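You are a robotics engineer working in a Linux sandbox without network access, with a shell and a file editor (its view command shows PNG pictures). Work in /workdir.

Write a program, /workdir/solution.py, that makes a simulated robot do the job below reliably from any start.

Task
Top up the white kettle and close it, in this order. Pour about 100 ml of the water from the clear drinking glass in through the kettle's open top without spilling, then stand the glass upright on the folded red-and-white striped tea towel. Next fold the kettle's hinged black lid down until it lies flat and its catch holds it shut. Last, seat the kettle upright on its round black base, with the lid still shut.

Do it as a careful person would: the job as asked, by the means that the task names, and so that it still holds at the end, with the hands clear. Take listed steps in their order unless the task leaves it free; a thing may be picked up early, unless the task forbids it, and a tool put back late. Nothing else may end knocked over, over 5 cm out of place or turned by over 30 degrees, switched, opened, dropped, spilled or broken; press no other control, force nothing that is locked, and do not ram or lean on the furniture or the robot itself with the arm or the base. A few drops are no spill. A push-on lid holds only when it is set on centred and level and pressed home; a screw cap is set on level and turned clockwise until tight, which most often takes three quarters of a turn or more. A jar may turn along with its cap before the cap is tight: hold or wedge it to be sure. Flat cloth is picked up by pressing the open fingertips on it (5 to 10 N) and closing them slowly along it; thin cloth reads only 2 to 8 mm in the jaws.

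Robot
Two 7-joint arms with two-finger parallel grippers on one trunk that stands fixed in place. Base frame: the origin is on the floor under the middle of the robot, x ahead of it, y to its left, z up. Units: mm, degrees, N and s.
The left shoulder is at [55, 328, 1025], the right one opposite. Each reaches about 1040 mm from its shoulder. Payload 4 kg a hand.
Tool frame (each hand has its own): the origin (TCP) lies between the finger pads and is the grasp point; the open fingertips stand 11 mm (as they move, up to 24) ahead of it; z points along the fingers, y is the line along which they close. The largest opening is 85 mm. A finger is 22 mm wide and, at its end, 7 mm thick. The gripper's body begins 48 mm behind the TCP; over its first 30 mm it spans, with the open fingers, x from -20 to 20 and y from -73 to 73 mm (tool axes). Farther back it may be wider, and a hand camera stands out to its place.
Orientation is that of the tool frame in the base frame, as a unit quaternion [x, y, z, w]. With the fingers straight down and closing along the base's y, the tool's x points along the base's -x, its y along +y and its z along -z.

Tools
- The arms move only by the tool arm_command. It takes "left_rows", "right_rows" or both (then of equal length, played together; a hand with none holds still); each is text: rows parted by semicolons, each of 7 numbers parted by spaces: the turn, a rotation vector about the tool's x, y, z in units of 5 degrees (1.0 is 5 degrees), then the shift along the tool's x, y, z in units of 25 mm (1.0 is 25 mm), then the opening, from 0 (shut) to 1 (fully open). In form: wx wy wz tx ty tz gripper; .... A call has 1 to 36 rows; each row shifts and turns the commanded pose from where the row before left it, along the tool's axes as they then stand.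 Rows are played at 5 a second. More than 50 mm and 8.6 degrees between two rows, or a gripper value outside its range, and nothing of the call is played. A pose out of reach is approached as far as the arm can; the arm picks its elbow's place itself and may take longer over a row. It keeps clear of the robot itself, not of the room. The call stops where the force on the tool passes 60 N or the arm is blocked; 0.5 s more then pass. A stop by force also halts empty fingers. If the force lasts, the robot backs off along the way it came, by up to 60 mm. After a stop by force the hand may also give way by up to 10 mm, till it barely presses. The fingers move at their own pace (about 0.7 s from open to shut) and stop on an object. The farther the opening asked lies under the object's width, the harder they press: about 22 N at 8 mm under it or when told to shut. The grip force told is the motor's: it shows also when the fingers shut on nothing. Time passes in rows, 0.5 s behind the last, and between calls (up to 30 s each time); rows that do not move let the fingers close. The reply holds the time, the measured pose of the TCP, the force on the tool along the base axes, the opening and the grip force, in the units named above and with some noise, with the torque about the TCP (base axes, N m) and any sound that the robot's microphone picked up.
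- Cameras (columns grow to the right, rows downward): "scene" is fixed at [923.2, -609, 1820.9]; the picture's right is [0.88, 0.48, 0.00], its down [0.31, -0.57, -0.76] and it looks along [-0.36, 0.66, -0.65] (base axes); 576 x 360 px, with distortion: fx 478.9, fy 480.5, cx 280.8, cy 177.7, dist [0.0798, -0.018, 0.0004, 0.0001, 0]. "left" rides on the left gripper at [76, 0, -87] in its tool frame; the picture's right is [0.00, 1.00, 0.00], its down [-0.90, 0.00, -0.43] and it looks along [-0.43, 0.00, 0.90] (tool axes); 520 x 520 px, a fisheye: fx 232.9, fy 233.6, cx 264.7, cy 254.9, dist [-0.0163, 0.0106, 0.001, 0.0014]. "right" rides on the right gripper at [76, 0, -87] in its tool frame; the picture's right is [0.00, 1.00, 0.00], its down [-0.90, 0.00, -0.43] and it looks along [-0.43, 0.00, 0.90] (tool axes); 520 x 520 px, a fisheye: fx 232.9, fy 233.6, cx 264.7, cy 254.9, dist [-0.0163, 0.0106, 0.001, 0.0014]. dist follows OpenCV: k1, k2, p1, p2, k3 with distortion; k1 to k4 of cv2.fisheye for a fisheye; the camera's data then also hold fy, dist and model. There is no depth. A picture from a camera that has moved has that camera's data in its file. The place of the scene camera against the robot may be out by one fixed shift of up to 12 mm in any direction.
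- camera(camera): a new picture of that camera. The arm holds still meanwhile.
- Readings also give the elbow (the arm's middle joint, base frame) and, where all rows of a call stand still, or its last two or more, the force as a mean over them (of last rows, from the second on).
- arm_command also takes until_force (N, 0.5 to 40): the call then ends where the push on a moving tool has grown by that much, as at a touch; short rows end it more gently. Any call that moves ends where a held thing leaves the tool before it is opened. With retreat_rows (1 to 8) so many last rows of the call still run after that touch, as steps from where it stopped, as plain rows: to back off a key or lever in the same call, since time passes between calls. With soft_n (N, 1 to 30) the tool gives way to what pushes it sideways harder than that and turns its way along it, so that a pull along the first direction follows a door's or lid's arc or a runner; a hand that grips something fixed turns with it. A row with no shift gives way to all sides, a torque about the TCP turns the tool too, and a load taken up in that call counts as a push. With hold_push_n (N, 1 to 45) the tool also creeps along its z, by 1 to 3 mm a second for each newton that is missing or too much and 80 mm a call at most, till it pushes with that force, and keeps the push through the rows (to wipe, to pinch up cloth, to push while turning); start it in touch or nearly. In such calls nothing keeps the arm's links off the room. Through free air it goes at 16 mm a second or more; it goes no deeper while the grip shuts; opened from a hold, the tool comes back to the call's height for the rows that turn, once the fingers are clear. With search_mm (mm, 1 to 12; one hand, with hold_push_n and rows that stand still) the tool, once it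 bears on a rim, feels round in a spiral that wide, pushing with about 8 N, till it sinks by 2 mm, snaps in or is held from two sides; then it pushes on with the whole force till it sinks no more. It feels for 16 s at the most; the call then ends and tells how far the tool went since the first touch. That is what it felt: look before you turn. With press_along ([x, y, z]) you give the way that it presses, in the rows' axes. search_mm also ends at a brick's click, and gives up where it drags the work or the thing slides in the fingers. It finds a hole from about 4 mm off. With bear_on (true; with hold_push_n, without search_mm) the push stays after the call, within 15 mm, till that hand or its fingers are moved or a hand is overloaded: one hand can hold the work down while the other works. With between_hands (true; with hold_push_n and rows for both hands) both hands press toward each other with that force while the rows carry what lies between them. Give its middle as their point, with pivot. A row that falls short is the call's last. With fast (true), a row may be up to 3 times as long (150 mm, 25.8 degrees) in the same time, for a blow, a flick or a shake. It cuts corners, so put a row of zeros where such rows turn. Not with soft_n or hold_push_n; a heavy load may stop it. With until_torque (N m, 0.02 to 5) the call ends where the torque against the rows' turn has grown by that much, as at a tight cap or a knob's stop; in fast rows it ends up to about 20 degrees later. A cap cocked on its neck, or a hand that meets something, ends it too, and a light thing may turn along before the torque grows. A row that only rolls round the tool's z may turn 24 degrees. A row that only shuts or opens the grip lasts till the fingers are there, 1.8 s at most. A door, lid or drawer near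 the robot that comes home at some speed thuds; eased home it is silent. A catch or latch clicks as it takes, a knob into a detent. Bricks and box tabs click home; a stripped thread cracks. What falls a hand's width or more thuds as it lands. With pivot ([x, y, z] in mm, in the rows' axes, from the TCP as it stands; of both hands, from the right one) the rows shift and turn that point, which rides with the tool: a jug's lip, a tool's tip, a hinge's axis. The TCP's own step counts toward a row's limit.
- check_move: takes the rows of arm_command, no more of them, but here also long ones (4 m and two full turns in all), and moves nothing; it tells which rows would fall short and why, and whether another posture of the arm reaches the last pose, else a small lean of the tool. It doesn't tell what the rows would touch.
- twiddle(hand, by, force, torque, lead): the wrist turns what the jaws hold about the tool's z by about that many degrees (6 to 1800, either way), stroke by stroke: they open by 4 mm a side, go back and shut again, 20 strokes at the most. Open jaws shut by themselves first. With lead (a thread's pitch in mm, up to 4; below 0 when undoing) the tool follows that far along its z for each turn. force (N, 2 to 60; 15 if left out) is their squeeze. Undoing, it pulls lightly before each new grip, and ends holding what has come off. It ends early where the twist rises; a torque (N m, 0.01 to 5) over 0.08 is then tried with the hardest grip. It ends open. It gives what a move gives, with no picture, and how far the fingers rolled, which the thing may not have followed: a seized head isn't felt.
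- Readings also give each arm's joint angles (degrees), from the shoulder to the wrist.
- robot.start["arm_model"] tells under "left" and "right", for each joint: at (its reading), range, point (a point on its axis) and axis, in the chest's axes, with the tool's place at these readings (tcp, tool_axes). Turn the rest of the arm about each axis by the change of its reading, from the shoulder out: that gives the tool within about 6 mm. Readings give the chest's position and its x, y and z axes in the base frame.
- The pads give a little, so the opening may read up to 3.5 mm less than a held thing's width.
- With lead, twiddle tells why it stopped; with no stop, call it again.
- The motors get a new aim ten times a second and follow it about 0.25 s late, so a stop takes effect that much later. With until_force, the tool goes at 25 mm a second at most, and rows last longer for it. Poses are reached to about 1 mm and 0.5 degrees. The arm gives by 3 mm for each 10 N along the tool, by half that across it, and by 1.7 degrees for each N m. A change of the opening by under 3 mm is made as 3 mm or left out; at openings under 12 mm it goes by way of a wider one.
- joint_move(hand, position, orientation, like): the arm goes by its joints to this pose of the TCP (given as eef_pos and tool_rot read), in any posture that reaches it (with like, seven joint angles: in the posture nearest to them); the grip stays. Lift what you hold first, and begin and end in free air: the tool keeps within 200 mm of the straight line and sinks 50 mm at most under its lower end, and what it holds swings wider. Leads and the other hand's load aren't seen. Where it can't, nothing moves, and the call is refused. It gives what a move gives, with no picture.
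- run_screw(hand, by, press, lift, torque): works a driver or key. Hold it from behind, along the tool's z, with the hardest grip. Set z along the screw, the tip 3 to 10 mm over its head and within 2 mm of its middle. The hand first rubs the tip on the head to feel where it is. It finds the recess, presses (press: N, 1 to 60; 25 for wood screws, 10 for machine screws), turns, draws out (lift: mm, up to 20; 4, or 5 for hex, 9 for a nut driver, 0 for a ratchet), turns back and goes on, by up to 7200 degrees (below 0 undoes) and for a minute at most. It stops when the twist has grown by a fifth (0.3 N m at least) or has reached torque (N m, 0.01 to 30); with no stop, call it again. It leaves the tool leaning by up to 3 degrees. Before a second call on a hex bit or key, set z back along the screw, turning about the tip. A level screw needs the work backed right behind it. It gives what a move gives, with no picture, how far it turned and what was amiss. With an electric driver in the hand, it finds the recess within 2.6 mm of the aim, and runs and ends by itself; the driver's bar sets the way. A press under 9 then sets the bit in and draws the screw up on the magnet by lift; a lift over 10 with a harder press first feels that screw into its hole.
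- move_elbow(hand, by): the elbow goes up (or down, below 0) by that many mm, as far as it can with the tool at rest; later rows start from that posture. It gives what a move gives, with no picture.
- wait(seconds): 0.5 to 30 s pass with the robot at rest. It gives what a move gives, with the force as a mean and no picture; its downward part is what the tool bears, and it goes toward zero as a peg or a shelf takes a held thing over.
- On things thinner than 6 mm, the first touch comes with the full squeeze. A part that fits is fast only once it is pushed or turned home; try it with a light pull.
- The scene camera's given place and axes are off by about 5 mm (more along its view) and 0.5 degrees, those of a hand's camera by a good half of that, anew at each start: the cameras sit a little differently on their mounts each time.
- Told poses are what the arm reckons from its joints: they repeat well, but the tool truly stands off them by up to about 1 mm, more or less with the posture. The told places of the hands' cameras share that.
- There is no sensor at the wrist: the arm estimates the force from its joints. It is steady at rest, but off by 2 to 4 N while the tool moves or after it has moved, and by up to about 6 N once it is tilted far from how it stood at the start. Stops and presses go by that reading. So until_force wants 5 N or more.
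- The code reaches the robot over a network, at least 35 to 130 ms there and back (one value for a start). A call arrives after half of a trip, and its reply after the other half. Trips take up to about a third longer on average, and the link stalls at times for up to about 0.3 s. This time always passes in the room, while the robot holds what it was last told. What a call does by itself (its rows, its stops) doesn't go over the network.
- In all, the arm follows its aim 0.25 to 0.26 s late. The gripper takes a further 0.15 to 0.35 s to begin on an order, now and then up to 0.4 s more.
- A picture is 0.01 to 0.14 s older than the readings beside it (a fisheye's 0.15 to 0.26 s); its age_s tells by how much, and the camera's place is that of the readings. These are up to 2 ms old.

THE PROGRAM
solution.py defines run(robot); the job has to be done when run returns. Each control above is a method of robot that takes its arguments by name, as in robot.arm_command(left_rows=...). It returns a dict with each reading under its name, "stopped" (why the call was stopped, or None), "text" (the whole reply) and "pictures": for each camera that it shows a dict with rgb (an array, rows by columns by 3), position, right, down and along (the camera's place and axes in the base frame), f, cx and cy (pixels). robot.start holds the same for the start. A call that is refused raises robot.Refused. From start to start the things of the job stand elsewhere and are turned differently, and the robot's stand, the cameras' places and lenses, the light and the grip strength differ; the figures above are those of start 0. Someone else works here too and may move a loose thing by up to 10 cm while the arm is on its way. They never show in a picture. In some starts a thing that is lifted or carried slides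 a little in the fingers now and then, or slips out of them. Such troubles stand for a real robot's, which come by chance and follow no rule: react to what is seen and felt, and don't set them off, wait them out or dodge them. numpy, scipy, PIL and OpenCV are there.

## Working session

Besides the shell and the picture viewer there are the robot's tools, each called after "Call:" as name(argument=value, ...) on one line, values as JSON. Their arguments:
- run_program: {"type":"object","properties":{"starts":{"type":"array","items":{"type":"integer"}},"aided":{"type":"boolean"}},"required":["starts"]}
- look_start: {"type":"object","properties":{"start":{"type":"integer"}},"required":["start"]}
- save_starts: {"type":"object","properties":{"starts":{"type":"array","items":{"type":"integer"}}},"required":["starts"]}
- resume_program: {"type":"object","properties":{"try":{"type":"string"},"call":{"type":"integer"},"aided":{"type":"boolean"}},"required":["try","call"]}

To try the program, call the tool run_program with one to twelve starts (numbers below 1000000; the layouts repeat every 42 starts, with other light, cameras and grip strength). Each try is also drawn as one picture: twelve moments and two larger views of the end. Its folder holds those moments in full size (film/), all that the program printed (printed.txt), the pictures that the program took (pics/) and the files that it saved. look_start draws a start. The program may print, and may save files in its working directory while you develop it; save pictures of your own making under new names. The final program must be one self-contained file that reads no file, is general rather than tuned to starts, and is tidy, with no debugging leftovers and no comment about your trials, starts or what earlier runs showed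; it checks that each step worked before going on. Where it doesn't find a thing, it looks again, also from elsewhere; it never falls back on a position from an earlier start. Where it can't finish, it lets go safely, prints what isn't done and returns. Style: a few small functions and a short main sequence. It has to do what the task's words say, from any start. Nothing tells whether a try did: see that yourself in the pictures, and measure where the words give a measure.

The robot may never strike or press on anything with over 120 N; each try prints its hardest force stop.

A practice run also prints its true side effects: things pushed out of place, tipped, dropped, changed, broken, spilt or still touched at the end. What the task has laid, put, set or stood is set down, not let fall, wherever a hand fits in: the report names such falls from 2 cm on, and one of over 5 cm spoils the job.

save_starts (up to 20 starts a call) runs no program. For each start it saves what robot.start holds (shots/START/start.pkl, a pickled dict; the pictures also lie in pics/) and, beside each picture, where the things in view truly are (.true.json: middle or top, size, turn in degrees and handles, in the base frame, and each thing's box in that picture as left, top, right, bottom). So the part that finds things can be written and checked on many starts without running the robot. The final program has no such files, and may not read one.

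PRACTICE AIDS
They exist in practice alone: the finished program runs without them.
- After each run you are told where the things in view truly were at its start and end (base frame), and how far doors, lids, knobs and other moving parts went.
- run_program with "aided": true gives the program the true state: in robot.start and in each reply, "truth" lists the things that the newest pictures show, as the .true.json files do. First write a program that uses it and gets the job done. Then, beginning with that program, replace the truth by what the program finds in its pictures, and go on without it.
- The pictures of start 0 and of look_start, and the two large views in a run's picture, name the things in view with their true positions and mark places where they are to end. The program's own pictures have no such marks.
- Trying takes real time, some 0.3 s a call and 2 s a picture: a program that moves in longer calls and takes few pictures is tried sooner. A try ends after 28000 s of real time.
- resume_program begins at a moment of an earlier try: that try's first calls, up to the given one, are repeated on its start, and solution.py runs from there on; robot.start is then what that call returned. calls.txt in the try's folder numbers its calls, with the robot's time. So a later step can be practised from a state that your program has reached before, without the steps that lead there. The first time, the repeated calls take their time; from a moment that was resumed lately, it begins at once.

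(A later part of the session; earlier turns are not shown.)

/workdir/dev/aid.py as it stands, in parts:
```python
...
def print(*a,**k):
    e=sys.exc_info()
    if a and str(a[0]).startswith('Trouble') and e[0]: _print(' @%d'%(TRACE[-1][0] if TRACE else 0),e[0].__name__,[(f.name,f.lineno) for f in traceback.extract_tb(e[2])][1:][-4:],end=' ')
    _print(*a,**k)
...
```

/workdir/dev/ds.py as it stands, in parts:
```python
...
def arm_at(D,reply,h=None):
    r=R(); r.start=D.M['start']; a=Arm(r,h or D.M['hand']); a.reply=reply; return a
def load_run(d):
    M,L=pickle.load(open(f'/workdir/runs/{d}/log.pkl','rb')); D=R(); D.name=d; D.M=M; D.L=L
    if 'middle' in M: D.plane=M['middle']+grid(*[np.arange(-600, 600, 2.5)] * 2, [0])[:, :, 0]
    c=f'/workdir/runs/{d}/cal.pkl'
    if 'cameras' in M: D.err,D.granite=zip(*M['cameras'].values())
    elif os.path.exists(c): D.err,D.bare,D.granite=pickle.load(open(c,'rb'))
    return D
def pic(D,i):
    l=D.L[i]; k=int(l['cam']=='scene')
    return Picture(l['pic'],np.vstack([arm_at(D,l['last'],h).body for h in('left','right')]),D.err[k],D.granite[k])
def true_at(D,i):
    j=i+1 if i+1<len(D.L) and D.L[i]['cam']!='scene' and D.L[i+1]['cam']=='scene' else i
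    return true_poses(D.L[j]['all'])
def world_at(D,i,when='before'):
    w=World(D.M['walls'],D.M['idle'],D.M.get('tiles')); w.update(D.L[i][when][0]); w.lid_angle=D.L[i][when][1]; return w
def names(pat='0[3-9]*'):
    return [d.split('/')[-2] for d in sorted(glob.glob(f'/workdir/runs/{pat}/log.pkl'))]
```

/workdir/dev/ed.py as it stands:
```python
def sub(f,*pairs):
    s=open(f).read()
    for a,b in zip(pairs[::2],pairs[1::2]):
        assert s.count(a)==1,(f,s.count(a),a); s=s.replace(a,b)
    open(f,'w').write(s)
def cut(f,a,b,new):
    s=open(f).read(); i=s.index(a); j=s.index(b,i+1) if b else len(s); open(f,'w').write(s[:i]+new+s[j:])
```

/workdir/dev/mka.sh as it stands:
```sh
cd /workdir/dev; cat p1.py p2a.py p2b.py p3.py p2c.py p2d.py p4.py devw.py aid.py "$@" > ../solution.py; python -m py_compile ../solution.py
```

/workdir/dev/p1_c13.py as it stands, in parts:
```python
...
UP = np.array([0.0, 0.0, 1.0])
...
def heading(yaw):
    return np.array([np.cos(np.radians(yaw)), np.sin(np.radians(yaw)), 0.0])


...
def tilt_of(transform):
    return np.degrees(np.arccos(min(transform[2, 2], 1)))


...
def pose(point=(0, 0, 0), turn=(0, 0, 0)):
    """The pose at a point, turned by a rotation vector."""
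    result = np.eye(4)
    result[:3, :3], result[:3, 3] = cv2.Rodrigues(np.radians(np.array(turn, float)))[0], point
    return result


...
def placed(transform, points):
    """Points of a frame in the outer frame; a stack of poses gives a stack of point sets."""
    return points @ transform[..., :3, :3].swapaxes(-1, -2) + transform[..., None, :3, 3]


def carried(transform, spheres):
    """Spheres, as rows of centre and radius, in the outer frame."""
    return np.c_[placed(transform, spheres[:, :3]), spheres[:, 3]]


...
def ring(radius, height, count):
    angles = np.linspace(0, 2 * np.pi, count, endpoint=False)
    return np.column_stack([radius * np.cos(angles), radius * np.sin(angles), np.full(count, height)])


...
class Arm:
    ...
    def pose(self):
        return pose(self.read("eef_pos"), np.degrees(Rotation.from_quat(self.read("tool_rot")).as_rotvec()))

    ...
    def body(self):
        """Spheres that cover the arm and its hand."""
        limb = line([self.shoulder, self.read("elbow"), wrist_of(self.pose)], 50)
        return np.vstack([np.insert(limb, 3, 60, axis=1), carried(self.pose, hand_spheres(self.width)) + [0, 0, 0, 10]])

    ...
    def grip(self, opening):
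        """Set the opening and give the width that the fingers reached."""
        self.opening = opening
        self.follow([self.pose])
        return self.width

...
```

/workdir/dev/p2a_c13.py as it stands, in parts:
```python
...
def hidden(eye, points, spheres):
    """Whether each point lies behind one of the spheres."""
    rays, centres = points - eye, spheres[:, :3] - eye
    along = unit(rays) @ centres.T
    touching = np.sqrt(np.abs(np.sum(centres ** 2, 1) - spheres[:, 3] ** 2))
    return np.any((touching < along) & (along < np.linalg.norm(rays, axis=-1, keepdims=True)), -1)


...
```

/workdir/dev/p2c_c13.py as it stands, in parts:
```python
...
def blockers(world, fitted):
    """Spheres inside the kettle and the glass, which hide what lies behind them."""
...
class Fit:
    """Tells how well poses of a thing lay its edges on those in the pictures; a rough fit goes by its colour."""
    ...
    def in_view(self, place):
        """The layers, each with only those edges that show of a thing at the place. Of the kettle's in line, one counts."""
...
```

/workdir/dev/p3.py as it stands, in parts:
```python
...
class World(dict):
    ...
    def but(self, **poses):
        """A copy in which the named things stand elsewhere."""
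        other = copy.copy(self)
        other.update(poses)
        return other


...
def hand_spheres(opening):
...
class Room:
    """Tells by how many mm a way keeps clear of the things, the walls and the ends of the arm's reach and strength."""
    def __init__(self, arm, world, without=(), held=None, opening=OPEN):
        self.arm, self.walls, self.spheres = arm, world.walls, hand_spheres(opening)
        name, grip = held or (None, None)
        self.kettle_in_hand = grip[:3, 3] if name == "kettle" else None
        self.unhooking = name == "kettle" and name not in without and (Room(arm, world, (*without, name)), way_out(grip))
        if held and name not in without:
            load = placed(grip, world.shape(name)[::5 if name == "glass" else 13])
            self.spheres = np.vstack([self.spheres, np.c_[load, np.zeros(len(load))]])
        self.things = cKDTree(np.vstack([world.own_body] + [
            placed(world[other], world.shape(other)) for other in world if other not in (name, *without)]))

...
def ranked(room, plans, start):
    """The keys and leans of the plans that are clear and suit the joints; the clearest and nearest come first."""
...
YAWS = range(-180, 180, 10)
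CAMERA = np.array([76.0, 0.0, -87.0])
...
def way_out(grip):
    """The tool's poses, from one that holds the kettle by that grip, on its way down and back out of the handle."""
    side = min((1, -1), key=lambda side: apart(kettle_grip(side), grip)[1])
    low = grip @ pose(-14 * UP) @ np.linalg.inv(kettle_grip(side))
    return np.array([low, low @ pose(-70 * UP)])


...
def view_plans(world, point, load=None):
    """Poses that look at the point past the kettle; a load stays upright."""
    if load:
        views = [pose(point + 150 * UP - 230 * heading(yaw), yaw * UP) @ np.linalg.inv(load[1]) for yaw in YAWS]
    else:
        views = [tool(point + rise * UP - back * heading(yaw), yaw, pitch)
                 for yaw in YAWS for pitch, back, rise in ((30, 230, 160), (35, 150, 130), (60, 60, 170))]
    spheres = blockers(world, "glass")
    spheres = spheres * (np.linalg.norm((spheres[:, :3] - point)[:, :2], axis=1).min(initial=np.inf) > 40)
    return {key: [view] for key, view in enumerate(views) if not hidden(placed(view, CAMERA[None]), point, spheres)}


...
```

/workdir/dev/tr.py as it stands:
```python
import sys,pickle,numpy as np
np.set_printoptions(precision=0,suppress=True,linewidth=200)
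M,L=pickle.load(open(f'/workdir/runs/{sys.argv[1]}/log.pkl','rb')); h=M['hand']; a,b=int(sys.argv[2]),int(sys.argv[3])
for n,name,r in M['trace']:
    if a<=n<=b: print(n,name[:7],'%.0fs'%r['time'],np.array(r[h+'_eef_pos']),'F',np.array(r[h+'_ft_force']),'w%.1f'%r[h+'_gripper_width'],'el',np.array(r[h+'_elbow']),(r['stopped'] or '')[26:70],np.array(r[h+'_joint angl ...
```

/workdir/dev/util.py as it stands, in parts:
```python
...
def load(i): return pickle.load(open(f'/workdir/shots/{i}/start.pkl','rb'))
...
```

```bash
cd /workdir/dev; python - <<'E'
from ed import sub
sub('p3.py',
'''        self.kettle_in_hand = grip[:3, 3] if name == "kettle" else None
        self.unhooking = name == "kettle" and name not in without and (Room(arm, world, (*without, name)), way_out(grip))
''','''        self.kettle_in_hand, self.unhooking = grip[:3, 3] if name == "kettle" else None, None
''',
'''            self.spheres = np.vstack([self.spheres, np.c_[load, np.zeros(len(load))]])
''','''            self.spheres = np.vstack([self.spheres, np.c_[load, np.zeros(len(load))]])
            self.unhooking = (Room(arm, world, (*without, name)), way_out(grip)) if name == "kettle" else None
''')
E
cat p2a.py p2b.py p2c.py
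```

```text
# ---------------------------------------------------------------- pictures

FISHEYE_ANGLE = 1.09
NO_SPHERES = np.zeros((0, 4))


def hidden(eye, points, spheres):
    """Whether each point lies behind one of the spheres."""
    rays, centres = points - eye, spheres[:, :3] - eye
    along = unit(rays) @ centres.T
    touching = np.sqrt(np.abs(np.sum(centres ** 2, 1) - spheres[:, 3] ** 2))
    return np.any((touching < along) & (along < np.linalg.norm(rays, axis=-1, keepdims=True)), -1)


class Picture:
    """A picture with its camera's pose; the spheres of the robot's own body may block its view."""

    def __init__(self, data, body=NO_SPHERES, error=np.zeros(6), granite=0):
        self.data, self.granite = data, granite
        self.told = pose(data["position"])
        self.told[:3, :3] = np.column_stack([data["right"], data["down"], data["along"]])
        self.camera = self.told @ pose(error[:3], error[3:])
        self.eye = self.camera[:3, 3]
        self.body = body[np.linalg.norm(body[:, :3] - self.eye, axis=1) > body[:, 3]]
        self.colour = np.log(cv2.GaussianBlur(data["rgb"].astype(np.float32), (0, 0), 0.7) + 25)
        self.light = self.colour.mean(2)

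    def project(self, points):
        x, y, z = np.moveaxis((points - self.eye) @ self.camera[:3, :3], -1, 0)
        k, off_axis = self.data["dist"], np.hypot(x, y) + 1e-9
        if self.data["model"] == "fisheye":
            angle = np.arctan2(off_axis, z)
            radius = np.where(angle < FISHEYE_ANGLE, angle * np.polyval([*k[::-1], 1], angle ** 2), 9)
        else:
            slope = np.minimum(off_axis / np.maximum(z, 1e-6), 1.5)
            radius = slope * np.polyval([k[4], k[1], k[0], 1], slope ** 2)
        return np.stack([self.data["cx"] + self.data["f"] * radius * x / off_axis,
                         self.data["cy"] + self.data["fy"] * radius * y / off_axis], -1)

    def sample(self, image, points):
        """The image's values where rows of points appear; zero outside it."""
        return cv2.remap(image, self.project(points).astype(np.float32), None, cv2.INTER_LINEAR)

    def sees(self, points, spheres):
        """Whether each point is in the picture, and behind neither the robot nor one of the spheres."""
        pixels = self.project(points)
        inside = np.all((pixels > 3) & (pixels < np.subtract(self.light.shape[::-1], 4)), -1)
        return inside & ~hidden(self.eye, points, np.vstack([self.body, spheres]))

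    def speckle(self):
        """How strongly each place is speckled like the granite, which reads about 1."""
        xx, yy, xy = (cv2.Sobel(self.light, -1, *order) for order in ((2, 0), (0, 2), (1, 1)))
        spots = cv2.medianBlur(np.clip(400 * np.sqrt(np.abs(xx * yy - xy * xy)), 0, 255).astype(np.uint8), 11)
        return spots.astype(np.float32) / np.percentile(spots, 96)

    def traits(self):
        """Brightness, redness and blueness of each place against the granite's, and its speckle."""
        red, green, blue = np.moveaxis(cv2.GaussianBlur(self.colour, (0, 0), 1.5) - self.granite, -1, 0)
        return np.dstack([green, red - green, blue - green, self.speckle])

    def coolness(self):
        return 3 * (self.traits[..., 2] - self.traits[..., 1])

    def red_or_white(self):
        return self.traits[..., 0] + 2 * self.traits[..., 1]


def worktop_middle(scene):
    """The middle of the largest stretch of granite."""
    plane = grid(np.arange(0, 1300, 5), np.arange(-1200, 1200, 5), [WORKTOP])[:, :, 0]
    granite = cv2.blur(scene.sample(scene.speckle, plane), (11, 11)) > 0.45
    widest = plane.reshape(-1, 3)[cv2.blur(1.0 * granite, (121, 121), borderType=cv2.BORDER_CONSTANT).argmax()]
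    return plane[granite & (np.linalg.norm(plane - widest, axis=2) < 550)].mean(0)


def overview(arm, middle):
    """Three tool poses high over the worktop that look at it from different sides."""
    yaw, distance = bearing(middle - arm.shoulder), np.hypot(*(middle - arm.shoulder)[:2])
    point = middle - 150 * heading(yaw) + 400 * UP
    pitch = np.interp(distance, [550, 770], [68, 45])
    return [tool(point + 80 * side * heading(yaw + 90), yaw + 10 * side, pitch, -40 * side) for side in (0, -1, 1)]


def grain(picture, plane):
    """The fine pattern that the picture shows on the worktop's plane, with unit contrast."""
    flat = picture.sample(picture.light, plane)
    fine = cv2.GaussianBlur(flat, (0, 0), 1) - cv2.GaussianBlur(flat, (0, 0), 3)
    speckled = picture.sample(picture.speckle, plane) > 0.3
    return speckled * np.clip(fine / np.sqrt(cv2.GaussianBlur(fine ** 2, (0, 0), 3) + 1e-4), -2, 2)


def matches(first, second, plane):
    """Places on the plane where the two pictures show the same patch of granite."""
    a, b = grain(first, plane), grain(second, plane)
    pairs = []
    for row, column in itertools.product(range(26, len(a) - 26, 14), repeat=2):
        fit = cv2.matchTemplate(b[row - 26:row + 27, column - 26:column + 27],
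                                a[row - 10:row + 11, column - 10:column + 11], cv2.TM_CCOEFF_NORMED)
        if fit.max() > 0.65 and np.sum(fit > 0.5 * fit.max()) < 22:
            fine = cv2.resize(fit, None, fx=9, fy=9, interpolation=cv2.INTER_CUBIC)
            shift = (np.array(np.unravel_index(fine.argmax(), fine.shape)) - 148) / 9
            pairs.append([plane[row, column], plane[row, column] + (plane[1, 1] - plane[0, 0]) * [*shift, 0]])
    return np.reshape(pairs, (-1, 2, 3))


def camera_errors(pictures, plane):
    """How the hand's and the scene's camera sit off their told places: so that all views of the granite agree."""
    found = [(views, matches(*views, plane)) for views in itertools.combinations(pictures, 2)]

    def on_worktop(picture, points, errors):
        error = errors[:6] if picture.data["model"] == "fisheye" else errors[6:]
        camera = picture.told @ pose(error[:3], error[3:])
        rays = placed(camera @ np.linalg.inv(picture.told), points) - camera[:3, 3]
        return (camera[:3, 3] + rays * (WORKTOP - camera[2, 3]) / rays[:, 2:])[:, :2]

    def misfit(errors):
        gaps = [on_worktop(a, pairs[:, 0], errors) - on_worktop(b, pairs[:, 1], errors) for (a, b), pairs in found]
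        return np.r_[np.vstack(gaps).ravel(), errors / np.repeat([3, 0.3, 9, 0.5], 3)]

    rough = least_squares(misfit, np.zeros(12), loss="cauchy", f_scale=5).x
    return least_squares(misfit, rough, loss="cauchy", f_scale=0.7).x.reshape(2, 6)


def bare_worktop(pictures, plane):
    """Where on the plane two pictures agree on the granite's pattern."""
    grains = [grain(picture, plane) for picture in pictures]
    agreement = np.max([cv2.blur(a * b, (15, 15)) for a, b in itertools.combinations(grains, 2)], 0)
    return cv2.morphologyEx((agreement > 0.4).astype(np.uint8), cv2.MORPH_OPEN, np.ones((15, 15), np.uint8)) > 0


def find_walls(plane, bare, shoulder):
    """The worktop's two long edges that meet at a right angle away from the robot, as normals and distances."""
    normals = ring(1, 0, 720)
    outline = plane[bare & ~binary_erosion(bare, border_value=1)] @ normals.T
    edges = np.percentile(plane[bare][::9] @ normals.T, 98, axis=0) + np.arange(0, 60, 2)[:, None]
    votes = np.array([np.exp(-((outline - edge) / 6) ** 2).sum(0) for edge in edges])
    length, distance = votes.max(0), edges[votes.argmax(0), np.arange(len(normals))]
    length[normals @ shoulder > distance] = 0
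    corner = np.argmax(length + np.roll(length, 180))
    walls = [wall for wall in (corner, corner - 180) if length[wall] > 20]
    return normals[walls], distance[walls]

# ---------------------------------------------------------------- finding the things
# An edge is three rows: a point, the way from it to the brighter side, and the surface's normal. It shows
# where the view grazes that surface; a border between colours has a zero normal and shows from all sides.

def round_edges(profile, bright=1, step=6):
    """The outline of a round surface; the profile gives radius, height and the normal's rise."""
    return np.vstack([np.stack([ring(r, z, 48), -bright * normals, normals], 1) for r, z, rise in line(profile, step)
                      for normals in [ring(*heading(rise)[:2], 48)]])


def border(points, toward_bright):
    return np.stack(np.broadcast_arrays(points, toward_bright, 0.0), 1)


def bar_edges(curve, radius):
    """The outline of a dark bar that bends in the xz plane."""
    across = np.cross(unit(np.gradient(curve, axis=0)), [0, 1, 0])
    normals = np.vstack([x * across + [0, y, 0] for x, y, _ in ring(1, 0, 48)])
    return np.stack([np.tile(curve, (48, 1)) + radius * normals, normals, normals], 1)


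def moved(transform, edges):
    return edges @ transform[:3, :3].T + np.outer([1, 0, 0], transform[:3, 3])


# For each thing: its traits in a picture, how much they vary, and the outline of what has these traits.
LOOKS = {"kettle": ((0.6, -0.09, 0.05, 0.05), (0.3, 0.06, 0.05, 0.2),
                    [(75, 13.5, -70), (78.5, 20, 0), (77.5, 45, 3), (74, 80, 6), (62, 188, 6)]),
         "towel": ((0, 0.5, 0.03, 0), (9, 0.25, 0.1, 9), [(88, 14, -80), (88, 16, 80)]),
         "base": ((-0.5, -0.07, 0.07, 0.1), (0.18, 0.04, 0.03, 0.2), [(88, 0, -80), (89.5, 2, 0), (89, 21, 0), (87, 23, 80)]),
         "bottle": ((0.55, -0.33, 0.13, 0), (0.4, 0.1, 0.06, 9), [(30, 0, -80), (31, 3, 0), (31, 135, 0), (18, 165, 80)]),
         "tin": ((-0.1, -0.22, -0.12, 0), (0.4, 0.08, 0.07, 9), [(36, 0, -80), (37, 3, 0), (37, 72, 0)]),
         "glass": ((0.07, -0.08, 0.04, 0.45), (0.14, 0.03, 0.025, 0.2), [(32, 3, -80), (34, 6, 0), (37, 58, 0), (36, 60, 80)])}
ROUND = ("glass", "base")
BY_CHANCE = 0.08
LEAST_CONTRAST = {"kettle": 0.17, "towel": 0.45, "base": 0.12, "glass": 0.07}


def kettle_edges(lid_angle):
    lid = round_edges([(57.5, -3, -90), (58.5, -1, 0), (57.5, 1, 55), (35, 7, 75), (15, 10, 85)], -1)
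    handle = line([(70, 0, 180), (100, 0, 180), (117, 0, 173), (124, 0, 156), (128.5, 0, 71), (120, 0, 51),
                   (100, 0, 42), (85, 0, 42)], 5)
    out = ring(1, 0, 72)
    mouth = out * np.interp(out[:, :1], [-1, -0.97, -0.87], [71, 63, 55.5]) + KETTLE_TOP * UP
    gauge = line([(77.5, 0, 40), (74, 0, 80), (67, 0, 143)], 4)
    return np.vstack([round_edges(LOOKS["kettle"][2], step=4), border(mouth, out), bar_edges(handle, 10.3),
                      moved(lid_frame(lid_angle) @ pose((-61.5, 0, 0)), lid[lid[:, 0, 0] > -44]),
                      *(moved(pose(turn=(9.6 * side - 102) * UP), border(gauge, (0, side, 0))) for side in (1, -1))])


def colour_edges(name):
    """The edges of what has the thing's colour; the tin has it only on its label."""
    outline = round_edges(LOOKS[name][2])
    return np.vstack([outline, border(ring(37, 75, 48), -UP)]) if name == "tin" else outline


def exact_edges(name, lid_angle):
    """The edges by which a thing is placed exactly, each kind under the name of the image that shows it."""
    if name == "kettle":
        return {"light": kettle_edges(lid_angle)}
    if name == "towel":
        hem = line([(79, -72, 6), (79, 72, 6)], 9)
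        return {"red_or_white": np.vstack([moved(pose(turn=yaw * UP), border(hem, (-depth, 0, 0)))
                                           for yaw in (0, 90, 180, 270) for depth in (2, 4, 6)])}
    outline = LOOKS[name][2]
    if name == "glass":
        dark = round_edges([(38.4 + 1.4 * x, GLASS_TOP + 1.4 * y, bearing((x, y)) % 360) for x, y, _ in ring(1, 0, 12)], -1)
    else:
        dark = np.vstack([round_edges(outline, -1), border(ring(87, BASE_TOP, 48), ring(1, 0, 48))])
    return {"light": dark, "coolness": round_edges(outline, 2.2)}


def blockers(world, fitted):
    """Spheres inside the kettle and the glass, which hide what lies behind them."""
    lid = placed(lid_frame(world.lid_angle), np.vstack([ring(38, 4, 9), ring(12, 4, 3)]) - [60, 0, 0])
    foot = np.insert(ring(70, 8, 30 * (fitted == "base")), 3, 12, axis=1)
    inside = {"kettle": np.vstack([[(0, 0, 45, 72), (0, 0, 75, 71), (0, 0, 105, 68), (0, 0, 136, 60)], foot,
                                   np.insert(HANDLE[::2], 3, 8, axis=1), np.insert(lid, 3, 12, axis=1)]),
              "glass": np.array([(0, 0, 20, 33), (0, 0, 45, 35)]) * (fitted != "glass")}
    return np.vstack([NO_SPHERES] + [carried(world[name], inside[name]) for name in inside if name in world])


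def likeness(picture, name):
    """How much each place of the picture looks like the thing, from 0 to 1."""
    traits, spread, _ = LOOKS[name]
    return cv2.blur(np.exp(-np.sum(((picture.traits - traits) / spread) ** 2, 2) / 2), (5, 5)) / 2


def small_moves(axes, sizes, about=np.zeros(3)):
    """All moves with these sizes in mm along the axes 0 to 2, and at 100 mm from the axes 3 to 5 about those."""
    moves = np.array(list(itertools.product(sizes, repeat=len(axes)))) @ np.eye(6)[list(axes)]
    return np.array([pose(about + move[:3], 0.57 * move[3:]) for move in moves]) @ pose(-about)


class Fit:
    """Tells how well poses of a thing lay its edges on those in the pictures; a rough fit goes by its colour."""

    def __init__(self, pictures, world, name, rough=False):
        self.name, self.world = name, world
        if rough:
            self.layers = [(colour_edges(name), picture, likeness(picture, name)) for picture in pictures]
        else:
            self.layers = [(edges, picture, getattr(picture, kind))
                           for kind, edges in exact_edges(name, world.lid_angle).items() for picture in pictures]

    def in_view(self, place):
        """The layers, each with only those edges that show of a thing at the place. Of the kettle's in line, one counts."""
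        spheres = blockers(self.world.but(**{self.name: place}), self.name)
        for edges, picture, image in self.layers:
            points, _, normals = moved(place, edges).swapaxes(0, 1)
            rays = unit(points - picture.eye)
            shown = np.flatnonzero(np.abs(np.sum(rays * normals, 1)) < 0.065)
            if self.name == "kettle":
                cells = np.round(rays[shown] * np.linalg.norm(place[:3, 3] - picture.eye) / 2) @ [1e8, 1e4, 1]
                shown = shown[np.unique(cells, return_index=True)[1]]
            shown = shown[picture.sees(points[shown], spheres)]
            if len(shown):
                yield edges[shown], picture, image

    def scores(self, start, moves, blur):
        """The contrast along the edges in view, for each of the small moves in the thing's own frame."""
        total = np.zeros(len(moves))
        for edges, picture, image in self.in_view(start):
            pixel = np.linalg.norm(placed(start, edges[:, 0]) - picture.eye, axis=1, keepdims=True) / picture.data["f"]
            across = np.hypot(blur, pixel) * edges[:, 1]
            bright, dark = (picture.sample(image, placed(start @ moves, edges[:, 0] + side * across)) for side in (1, -1))
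            total += np.sum(np.tanh(2 * (bright - dark)) - BY_CHANCE, 1)
        return total

    def due(self, place):
        """The least score that a thing at the place would have."""
        return LEAST_CONTRAST[self.name] * sum(len(edges) for edges, _, _ in self.in_view(place))

    def best(self, start, moves, blur, anchor=None):
        """The best score and pose of the moves; each mm from the anchor costs a point, or less for the faint base."""
        scores, places = self.scores(start, moves, blur), start @ moves
        if anchor is not None:
            scores -= np.linalg.norm((places - anchor) * [70, 70, 70, 1], axis=(1, 2)) * (0.4 if self.name == "base" else 1)
        return scores.max(), places[scores.argmax()]

    def refine(self, start):
        """Climb to the best pose near the start; gives its score too. Only a kettle in the air or on its base may tilt."""
        if self.name == "base":
            start = self.best(start, small_moves((0, 1), np.arange(-24, 25, 2)), 1.5, start)[1]
        free = self.name == "kettle" and start[2, 3] > WORKTOP + 3
        place, axes = start, range(6) if free else (0, 1) if self.name in ROUND else (0, 1, 5)
        for step in (4, 2, 1, 0.5):
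            moves = small_moves(axes, [0, step, -step], free * np.array([50, 0, 130]))
            for _ in range(5):
                (score, place), last = self.best(place, moves, max(0.7 * step, 1), start), place
                if np.allclose(place, last):
                    break
        return score, place

    def settle(self, start):
        """The best score and pose of a standing thing within some 20 mm of the start, turned any way."""
        step = 1.5 if self.name == "glass" else 4
        place = self.best(start, small_moves((0, 1), np.arange(-21, 22, step)), 0.7 * step)[1]
        if self.name in ROUND:
            return self.refine(place)
        moves = small_moves((0, 1), (0, 4, -4))
        turns = best_first(self.best(place @ pose(turn=yaw * UP), moves, 3) for yaw in np.arange(0, 360, 3.75))
        return best_first(self.refine(place) for _, place in turns[:3])[0]


def best_first(found):
    return sorted(found, key=lambda scored: -scored[0])


def candidates(pictures, world, name, tiles, count):
    """The places on the tiles, squares of 60 mm, where the outline of the thing's colour shows best."""
    fit, moves = Fit(pictures, world, name, rough=True), small_moves((0, 1), np.arange(-25, 26, 10))
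    blur, found = 0.27 * LOOKS[name][2][1][0], []
    for score, place in best_first(fit.best(pose(tile), moves, blur) for tile in tiles):
        if len(found) < count and all(apart(place, other)[0] > 3 * blur for _, other in found):
            found.append((score, place))
    return found
```

```bash
cd /workdir/dev; cat p2d.py; cat devw.py | head -80; cat ../runs/080_start16827/printed.txt | head -40
```

```text
# ---------------------------------------------------------------- keeping track

SEEN = {"kettle": 90, "towel": 60, "base": 18, "bottle": 45, "tin": 30, "glass": 30}
BYSTANDERS = ("bottle", "tin")
NEARBY = grid(*[np.arange(-120, 121, 60)] * 2, [0]).reshape(-1, 3)


def search(pictures, world, name, tiles, *guesses):
    """The scores and poses, best first, of a standing thing on the tiles or near the guesses; a bystander's are rough."""
    found = candidates(pictures, world, name, tiles, 8 if name == "glass" else 3)
    if name in BYSTANDERS:
        return found
    return best_first(map(Fit(pictures, world, name).settle, [*guesses, *(place for _, place in found)]))


def is_free(world, place):
    """Whether no bystander, which might be taken for another thing, stands there."""
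    return all(apart(place, world[name])[0] > 45 for name in BYSTANDERS if name in world)


def discover(pictures, world):
    """Place the things by these pictures, a bystander even if little of it shows. Tells whether all were plain."""
    plain = True
    for name, least in SEEN.items():
        score, place = search(pictures, world, name, world.tiles)[0]
        plain &= score > least
        if score > (2 if name in BYSTANDERS else least):
            world[name] = place
    return plain


def follow_up(pictures, world, name):
    """The pose of a thing at its known place or, if it fits clearly better there, nearby; None if it does not show.

    The kettle's round body fits at any turn, so even a fair score leaves its pose in doubt.
    """
    fit = Fit(pictures, world, name)
    score, place = fit.refine(world[name])
    due = fit.due(place) * (1 if name == "kettle" else 0.6)
    found = [(score, place if score > max(SEEN[name] / 2, due) else None)]
    if score < (2.5 * due if name == "kettle" else due - SEEN[name] / 6):
        guesses = [pose(shift) @ place for shift in 0.7 * NEARBY] if name in ROUND else [place]
        tiles = [world.resting(name, pose(shift) @ place)[:3, 3] for shift in NEARBY]
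        for score, other in search(pictures, world, name, tiles, *guesses):
            mm, degrees = apart(place, other)
            if score > max(SEEN[name], fit.due(other)) and is_free(world, other):
                found.append((score - SEEN[name] * (30 + mm + degrees / 2 * (name == "kettle")) / 120, other))
    return best_first(found)[0][1]


def displacement(name, before, after):
    """How far a thing has moved; the turn only counts for the kettle, at its handle."""
    mm, degrees = apart(before, after)
    return max(mm, 2 * degrees * (name == "kettle"))


def spot_bystander(pictures, world, name):
    """Place a bystander anew if it shows clearly better than at its known place."""
    known = [world[name][:3, 3]] if name in world else []
    score, place = search(pictures, world, name, known + NEARBY if known else world.tiles)[0]
    if score > SEEN[name] and (not known or score > 1.4 * search(pictures, world, name, known)[0][0]):
        world[name] = place


def read_lid(pictures, world):
    """The lid's angle, open or shut; it takes clear signs to change the last one."""
    def score(angle):
        trial = world.but()
        trial.lid_angle = angle
        return Fit(pictures, trial, "kettle").best(world["kettle"], np.eye(4)[None], 2)[0] + 20 * (angle == world.lid_angle)

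    return max((0, LID_OPEN), key=score)


def fit_rim(picture, glass):
    """The pose of the held glass, which may have slid along its axis, from the dark line of its rim."""
    lines = np.tanh(3 * cv2.morphologyEx(picture.light, cv2.MORPH_BLACKHAT, np.ones((11, 11))))
    lines, rim = cv2.GaussianBlur(lines, (0, 0), 1), ring(38.3, GLASS_TOP, 120)
    slides = np.array([pose(shift) for shift in itertools.product(range(-7, 8), range(-3, 4), range(-45, 26))])
    for moves in (slides, *[small_moves((0, 1, 2, 4), np.arange(-1, 1.1, 0.5), GLASS_TOP * UP)] * 3):
        places = glass @ moves
        glass = places[picture.sample(lines, placed(places, rim)).sum(1).argmax()]
    return glass


def fit_hooked(fit, kettle):
    """The pose of the hooked kettle, which may have swung about its handle."""
    def swung(yaw):
        return kettle @ turned(np.eye(4), (-3 * np.sign(yaw), 0, yaw), np.array([118, 0, 168]))

    shifts = small_moves((0, 1, 2), np.arange(-24, 25, 8))
    far = best_first(fit.best(swung(yaw), shifts, 5) for yaw in (20, -20, 35, -35))[0][1]
    return best_first(fit.refine(guess) for guess in (kettle, swung(7), swung(-7), far))[0][1]


BOWL = np.array([(31.5, 8.0), (37.2, GLASS_TOP)])
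CAPACITY = 333.0
VOLUMES = np.arange(5.0, 300.0)
LIP_HEAD = 3.5


def volume_under(glass, levels):
    """The ml that the glass holds up to each level."""
    radii, heights = np.linspace(*BOWL, 85).T
    dry = glass[2, 3] + heights * glass[2, 2] - np.reshape(levels, (-1, 1))
    dry = np.clip(dry / np.hypot(radii * np.hypot(*glass[2, :2]), 0.6), -1, 1)
    return CAPACITY * np.average(np.arccos(dry) - dry * np.sqrt(1 - dry ** 2), 1, radii ** 2) / np.pi


def tilt_to_keep(volume):
    """The tilt at which that much stays in the glass; the flow ends with the water a little over the lip."""
    tilts = np.arange(90, 20, -2)
    kept = [volume_under(pose(turn=(0, tilt, 0)) @ pose(-BOWL[1, 0] * heading(0) - GLASS_TOP * UP), LIP_HEAD)[0]
            for tilt in tilts]
    return np.interp(volume, kept, tilts)


def fill_scores(picture, glass):
    """For each volume, how well the far edge of its surface shows; the water is darker and cooler than the air."""
    low, high = (placed(glass, ring(radius, height, 96)) for radius, height in BOWL)
    levels = np.arange(low[:, 2].min(), high[:, 2].min(), 0.25)
    part = (levels[:, None] - low[:, 2]) / (high - low)[:, 2]
    shore, up = low + part[..., None] * (high - low), 1.3 * unit(high - low)
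    far = np.sum(unit(shore - picture.eye) * unit(high - high.mean(0)), -1) > 0.25
    contrast = sum(np.tanh(3 * (picture.sample(image, shore + up) - picture.sample(image, shore - up)))
                   for image in (picture.light, -picture.coolness))
    return np.interp(VOLUMES, volume_under(glass, levels), np.sum(contrast * (far & (0 < part) & (part < 0.93)), 1))


def track_load(arm, world, pictures):
    """Correct the held thing's place in the hand; a look at the glass also tells of its fill."""
    arm.check()
    name, grip = arm.load
    if name == "glass":
        world[name] = fit_rim(pictures[0], arm.pose @ arm.first_grip)
        world.fill = world.fill + fill_scores(pictures[0], world[name])
    else:
        world[name] = fit_hooked(Fit(pictures, world, name), arm.pose @ grip)
    arm.load = name, np.linalg.inv(arm.pose) @ world[name]


def observe(arm, world, target=None):
    """Look, and correct the places of the load, the target and whatever has been moved. Tells if the target showed."""
    pictures, shown = arm.look(), False
    if arm.load:
        track_load(arm, world, pictures)
    for name in LEAST_CONTRAST:
        if name == target or name not in (arm.holding, *world.done_with):
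            place = follow_up(pictures, world, name)
            if place is not None and (name == target or displacement(name, world[name], place) > 20):
                world[name] = place
                shown |= name == target
    for name in BYSTANDERS:
        spot_bystander(pictures, world, name)
    if shown and target == "kettle":
        world.lid_angle = read_lid(pictures, world)
    return shown
# dev helpers: true world of a saved start
def true_poses(T):
    W={}
    if 'kettle' in T:
        k=T['kettle']; c=np.array(k['centre'][:2]+[0.])-33*heading(k['yaw']); c[2]=k['foot_top_z'][0] if k['tilt']==0 else k['centre'][2]-98
        W['kettle']=pose(c,k['yaw']*UP); lid=T.get('kettle lid')
        if k['tilt'] and lid and lid['centre'][2]-k['centre'][2]<115:
            d=(np.array(lid['centre'])-k['centre'])@W['kettle'][:3,:3]; ty=np.degrees(np.arctan2(d[0],d[2])-np.arctan2(4.7-33,101)); tx=-np.degrees(np.arctan2(d[1],101))
            K=pose(k['centre'],k['yaw']*UP)@pose(turn=(tx,ty,0)); W['kettle']=K@pose((-33,0,-98))
    for a,b in (('glass','drinking glass'),('towel','folded tea towel'),('base','kettle base'),('bottle','bottle of washing-up liquid'),('tin','empty condensed milk tin')):
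        if b in T:
            t=T[b]; c=t.get('centre') or t['top']; W[a]=pose(list(c[:2])+[c[2]-46 if a=='glass' else WORKTOP],t['yaw']*UP*(a=='towel'))
    return W
def idle_points(arm):
    tool_pose,points=arm.chain(arm.joints)
    spine=line([*points[1:],tool_pose[:3,3]],25)
    return np.vstack([spine[:,None]+5.5*STAR,MAST[:,None]+4*STAR]).reshape(-1,3)
l w2About 101 ml were poured.
 UNSEEN42 to UNSEEN44 to UNSEEN48 to REFUSED it found no way there; nothing moved [  10.9   -3.7  -86.4  136.  -128.9  -98.3   37.3] REFUSED it found no way there; nothing moved [  17.   -15.2  -90.4  134.9 -138.1  -94.9   42.6] UNSEEN52 to UNSEEN56 to UNSEEN60 to [249 click]All done.
 cpu60
```

```bash
cd /workdir/dev; cat pv.py; python pv.py 080_start16827 420 42 44 48 52 56 60 64 66; python - <<'E'
from ds import *
D=load_run('080_start16827')
for i in range(40,70):
    l=D.L[i]
    if l['cam']!='scene': print(i,l['where'][-3:], l['before'][0]['towel'][:3,3], l.get('after',[{'towel':np.eye(4)}])[0]['towel'][:3,3], true_at(D,i).get('towel',np.eye(4))[:3,3], arm_at(D,l['last']).pose[:3,3])
E
```

```text
from ds import *
D=load_run(sys.argv[1]); ims=[]
for a in sys.argv[3:]:
    p=D.L[int(a)]['pic']; im=np.clip(255*(p['rgb']/255.)**0.75,0,255).astype(np.uint8); s=int(sys.argv[2])
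    im=cv2.resize(im,(s,s)) if im.shape[0]==520 else cv2.resize(im[:,108:468],(s,s)); cv2.putText(im,a,(2,14),0,0.5,(255,255,0),1); ims.append(im)
util.save('v.png',util.grid(ims,min(len(ims),1600//s)))Traceback (most recent call last):
  File "<stdin>", line 5, in <module>
KeyError: 'before'
```

View /workdir/dev/v.png

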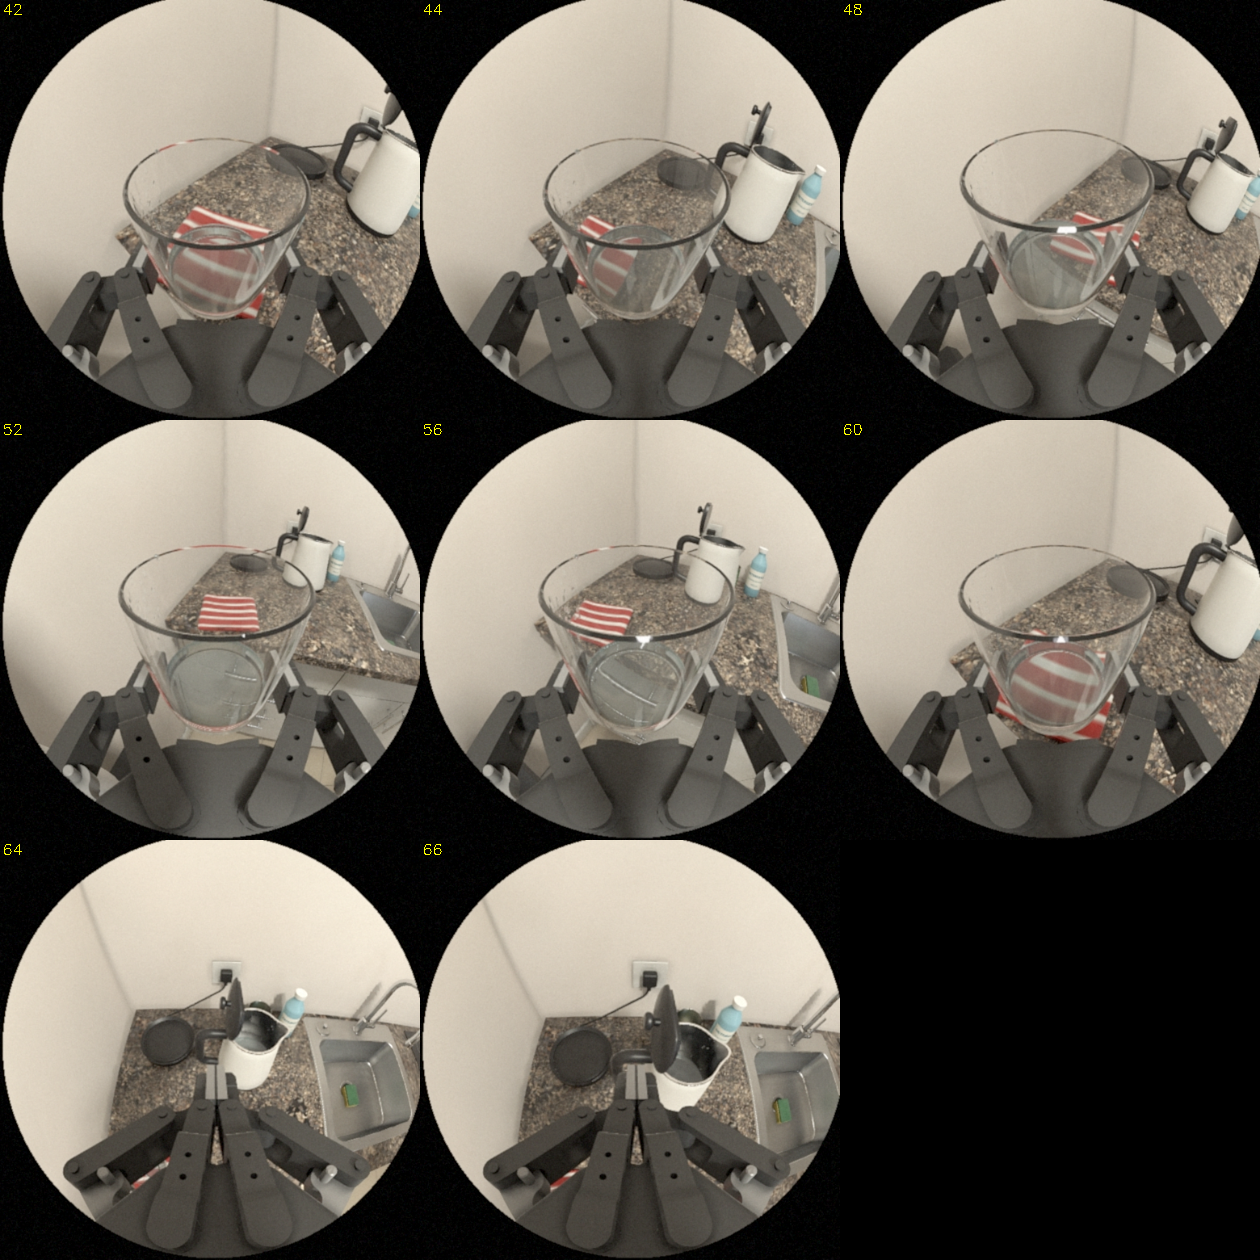

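```bash
cd /workdir/dev; cat > j11.py <<'E'
from ds import *
import gc
res={}
opts=[(230,150),(300,90),(330,60),(280,40),(250,30)]
for n in names('080*')+names('064*'):
    D=load_run(n)
    i=next((i for i,l in enumerate(D.L) if l['cam']!='scene' and 'stand_glass' in l['where'] and 'before' in l and l.get('grip')),None)
    if i is None: continue
    l=D.L[i]; w=world_at(D,i); a=arm_at(D,l['last']); a.load=l['grip']; a.opening=0; P=pic(D,i)
    out=[]
    for back,up in opts:
        c=[]
        for spot in w['towel'][:3,3]+ring(120,40,4):
            views=[pose(spot+up*UP-back*heading(y),y*UP)@np.linalg.inv(a.load[1]) for y in YAWS]
            sp=blockers(w,'glass'); sp=sp*(np.linalg.norm((sp[:,:3]-spot)[:,:2],axis=1).min(initial=np.inf)>40)
            plans={k:[v] for k,v in enumerate(views) if not hidden(placed(v,CAMERA[None]),spot,sp)}
            k=next(ranked(Room(a,w,(),a.load,a.width),plans,a.pose),None)
            if k is None: c.append(-1); continue
            v=plans[k[0]][0]; Q=copy.copy(P); M=v@np.linalg.inv(a.pose); Q.camera=M@P.camera; Q.eye=Q.camera[:3,3]
            Q.body=carried(v,hand_spheres(a.width))+[0,0,0,10]; Q.body=Q.body[np.linalg.norm(Q.body[:,:3]-Q.eye,axis=1)>Q.body[:,3]]
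            w2=w.but(glass=v@a.load[1])
            c.append(sum(len(e) for e,_,_ in Fit([Q],w2,'towel').in_view(w['towel'])))
        out.append(c)
    print(n,out,flush=True); res[n]=out
    del D; gc.collect()
A=np.array(list(res.values())); print((A>100).sum(2).mean(0),(A>100).any(2).mean(0))
E
python j11.py
```

```text
080_start16827 [[9, 0, 96, 90], [81, 99, -1, 207], [144, 135, 216, 216], [117, 132, 216, 216], [111, 111, 216, 216]]
080_start20003 [[0, 30, 111, 54], [45, 96, 216, 198], [132, 138, 216, 216], [114, 132, 216, 216], [87, 126, 216, 216]]
080_start20019 [[12, 0, 117, 84], [78, 105, -1, 201], [147, 132, 216, 216], [126, 138, 216, 216], [111, 117, 216, 216]]
080_start20025 [[6, 0, 78, 81], [51, 93, 216, 192], [123, 141, 216, 216], [102, 114, 216, 216], [90, 108, 216, 216]]
080_start20028 [[12, 72, 78, 0], [69, 69, 192, 87], [123, 123, 216, 120], [105, 105, 216, 108], [99, 216, 216, 87]]
080_start20030 [[9, 21, 87, 69], [33, 96, 210, 189], [108, 153, 216, 216], [90, 135, 216, 216], [78, 138, 216, 216]]
080_start20040 [[9, 0, 111, 93], [72, 105, 216, 204], [147, 159, 216, 216], [108, 141, 216, 216], [105, 135, 216, 216]]
080_start20041 [[3, 24, 99, 63], [45, 102, 216, 195], [138, 138, 216, 216], [102, 132, 216, 216], [81, 126, 216, 216]]
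080_start20060 [[3, 69, 78, 0], [60, 90, 192, 42], [123, 123, 216, 126], [132, 117, 216, 99], [126, 216, 216, 93]]
080_start20091 [[72, 6, 15, 90], [144, 9, 120, 204], [204, 126, 177, 216], [189, 78, 189, 216], [174, 66, 168, 216]]
080_start20114 [[6, 18, 108, 75], [39, 102, 216, 216], [117, 159, 216, 216], [93, 141, 216, 216], [84, 144, 216, 216]]
080_start20115 [[12, 27, 96, 84], [54, 99, 216, 186], [132, 153, 216, 216], [96, 132, 216, 216], [87, 126, 216, 216]]
064_start8412 [[6, 0, 90, 60], [78, 90, -1, 195], [135, 123, 216, 216], [111, 108, 216, 216], [105, 105, 216, 216]]
064_start8414 [[9, 9, 93, 87], [72, 99, 198, 216], [126, 153, 216, 216], [114, 126, 216, 216], [108, 114, 216, 216]]
064_start8421 [[0, 0, 99, 66], [48, 93, 216, 177], [123, 123, 216, 216], [93, 111, 216, 216], [87, 108, 216, 216]]
064_start8423 [[3, 18, 105, 54], [24, 102, 216, 180], [120, 144, 216, 216], [93, 132, 216, 216], [63, 126, 216, 213]]
064_start8424 [[9, 0, 69, 66], [45, 81, 186, 177], [114, 147, 216, 216], [96, 126, 216, 216], [81, 105, 216, 213]]
064_start8425 [[0, 3, 87, 78], [48, 75, 192, 180], [123, 123, 216, 216], [96, 108, 216, 216], [87, 105, 216, 216]]
064_start8427 [[6, 0, 78, 72], [72, 90, -1, -1], [132, 120, 216, -1], [108, 129, 216, 216], [102, 105, 216, 216]]
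064_start8428 [[3, 18, 123, 90], [54, 105, 216, 216], [123, 162, 216, 216], [99, 162, 216, 216], [87, 147, 216, 216]]
064_start8429 [[6, 0, 111, 96], [60, 84, 216, 213], [123, 132, 216, 216], [120, 117, 216, 216], [108, 114, 216, 216]]
064_start8432 [[0, 12, 78, 72], [33, 87, 180, 183], [105, 144, 216, 216], [90, 132, 216, 216], [63, 126, 216, 216]]
064_start8435 [[6, 3, 132, 108], [90, 90, 216, 216], [153, 147, 216, 216], [123, 138, 216, 216], [111, 126, 216, 216]]
064_start8441 [[0, 6, 72, 78], [48, 69, 171, 174], [123, 129, 216, 216], [96, 111, 216, 216], [93, 102, 210, 216]]
[0.4 2.  4.  3.5 3.3] [0.3 1.  1.  1.  1. ]
```

```bash
cd /workdir/dev; python - <<'E'
from ed import sub
sub('p3.py','''    """Poses that look at the point past the kettle; a load stays upright."""''','''    """Poses that look at the point past the kettle; a glass in the hand stays upright, and the view goes over its water."""''',
'pose(point + 150 * UP - 230 * heading(yaw), yaw * UP)','pose(point + 60 * UP - 330 * heading(yaw), yaw * UP)')
E
cat ../runs/080_start20028/printed.txt; python tr.py 080_start20028 2>/dev/null | tail -75 | cut -c1-170; sh mka.sh
```

```text
r w2About 97 ml were poured.
 [142 click] UNSEEN92 baAll done.
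 cpu90
```

```bash
cd /workdir/dev; cat tr.py; python - <<'E'
from ds import *
D=load_run('080_start20028')
for i,l in enumerate(D.L):
    if l['cam']!='scene' and 'seat_kettle' in l['where'] and 'after' in l:
        T=true_at(D,i); w=l['after'][0]
        print(i,l['where'][-3:], 'base',w['base'][:2,3], T.get('base',np.eye(4))[:2,3],'kettle',w['kettle'][:3,3],round(tilt_of(w['kettle']),1),T.get('kettle',np.eye(4))[:3,3])
E
```

```text
import sys,pickle,numpy as np
np.set_printoptions(precision=0,suppress=True,linewidth=200)
M,L=pickle.load(open(f'/workdir/runs/{sys.argv[1]}/log.pkl','rb')); h=M['hand']; a,b=int(sys.argv[2]),int(sys.argv[3])
for n,name,r in M['trace']:
    if a<=n<=b: print(n,name[:7],'%.0fs'%r['time'],np.array(r[h+'_eef_pos']),'F',np.array(r[h+'_ft_force']),'w%.1f'%r[h+'_gripper_width'],'el',np.array(r[h+'_elbow']),(r['stopped'] or '')[26:70],np.array(r[h+'_joint angles']) if len(sys.argv)>4 else '')
42 ['approach', 'observe', 'observe'] base [ 868.6 -476.3] [0. 0.] kettle [ 631.  -571.8  910. ] 0.0 [0. 0. 0.]
44 ['approach', 'observe', 'observe'] base [ 868.6 -476.3] [0. 0.] kettle [ 631.2 -571.1  910. ] 0.0 [0. 0. 0.]
46 ['approach', 'observe', 'observe'] base [ 868.6 -476.3] [0. 0.] kettle [ 631.9 -571.3  910. ] 0.0 [0. 0. 0.]
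48 ['hook_kettle', 'observe', 'observe'] base [ 868.6 -476.3] [0. 0.] kettle [ 635.1 -566.7 1006. ] 4.0 [0. 0. 0.]
50 ['approach', 'observe', 'observe'] base [ 869.6 -475.8] [0. 0.] kettle [ 863.4 -470.6 1009.8] 2.6 [0. 0. 0.]
52 ['lower_kettle', 'observe', 'observe'] base [ 869.6 -480.8] [0. 0.] kettle [ 872.9 -477.7  939.9] 1.5 [0. 0. 0.]
54 ['unhook', 'observe', 'observe'] base [ 869.6 -480.8] [0. 0.] kettle [ 876.8 -486.2  928.9] 3.1 [0. 0. 0.]
56 ['unhook', 'observe', 'observe'] base [ 869.6 -480.8] [0. 0.] kettle [ 878.5 -485.2  928.7] 3.3 [0. 0. 0.]
58 ['approach', 'observe', 'observe'] base [ 869.6 -480.8] [0. 0.] kettle [ 879.2 -486.2  928.3] 3.6 [0. 0. 0.]
60 ['seat_kettle', 'observe', 'observe'] base [ 869.6 -491.8] [0. 0.] kettle [ 879.2 -486.2  928.3] 3.6 [0. 0. 0.]
62 ['approach', 'observe', 'observe'] base [ 869.6 -491.8] [0. 0.] kettle [ 880.  -484.1  928.5] 3.8 [0. 0. 0.]
64 ['arrange_kettle', 'observe', 'observe'] base [ 869.6 -491.8] [0. 0.] kettle [ 881.  -482.4  928.3] 3.8 [0. 0. 0.]
66 ['approach', 'observe', 'observe'] base [ 869.6 -491.8] [0. 0.] kettle [ 879.9 -483.3  929.2] 3.5 [0. 0. 0.]
68 ['approach', 'observe', 'observe'] base [ 869.6 -491.8] [0. 0.] kettle [ 879.9 -483.2  930. ] 3.7 [0. 0. 0.]
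70 ['hook_kettle', 'observe', 'observe'] base [ 869.6 -491.8] [0. 0.] kettle [ 883.3 -472.5  954.4] 7.2 [0. 0. 0.]
72 ['lower_kettle', 'observe', 'observe'] base [ 879.6 -492.3] [0. 0.] kettle [ 883.4 -472.2  954.2] 7.1 [0. 0. 0.]
74 ['lower_kettle', 'observe', 'observe'] base [ 879.6 -492.8] [0. 0.] kettle [ 884.6 -493.2  945.5] 1.1 [0. 0. 0.]
76 ['unhook', 'observe', 'observe'] base [ 879.6 -492.8] [0. 0.] kettle [ 900.8 -499.6  932.2] 4.5 [0. 0. 0.]
78 ['unhook', 'observe', 'observe'] base [ 879.6 -492.8] [0. 0.] kettle [ 897.5 -502.1  929.6] 4.1 [0. 0. 0.]
80 ['approach', 'observe', 'observe'] base [ 879.6 -492.8] [0. 0.] kettle [ 897.4 -502.8  928.9] 4.0 [0. 0. 0.]
82 ['seat_kettle', 'observe', 'observe'] base [ 880.1 -502.3] [0. 0.] kettle [ 897.4 -502.8  928.9] 4.0 [0. 0. 0.]
84 ['approach', 'observe', 'observe'] base [ 880.1 -502.3] [0. 0.] kettle [ 897.4 -502.8  928.9] 4.0 [0. 0. 0.]
86 ['approach', 'observe', 'observe'] base [ 880.1 -502.3] [0. 0.] kettle [ 897.3 -502.   929.6] 4.1 [0. 0. 0.]
88 ['hook_kettle', 'observe', 'observe'] base [ 880.1 -502.3] [0. 0.] kettle [ 902.4 -495.7  952.3] 5.1 [0. 0. 0.]
90 ['lower_kettle', 'observe', 'observe'] base [ 878.1 -502.3] [0. 0.] kettle [ 902.4 -495.7  952.3] 5.1 [0. 0. 0.]
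92 ['lower_kettle', 'observe', 'observe'] base [ 878.1 -502.3] [0. 0.] kettle [ 882.1 -503.1  945. ] 0.6 [0. 0. 0.]
94 ['unhook', 'observe', 'observe'] base [ 878.1 -502.3] [0. 0.] kettle [ 877.3 -502.9  931.5] 1.5 [0. 0. 0.]
96 ['unhook', 'observe', 'observe'] base [ 878.1 -502.3] [0. 0.] kettle [ 887.2 -505.7  929.2] 3.5 [0. 0. 0.]
98 ['approach', 'observe', 'observe'] base [ 878.1 -502.3] [0. 0.] kettle [ 886.8 -506.3  928.4] 3.5 [0. 0. 0.]
100 ['seat_kettle', 'observe', 'observe'] base [ 889.1 -505.3] [0. 0.] kettle [ 886.8 -506.3  928.4] 3.5 [0. 0. 0.]
```

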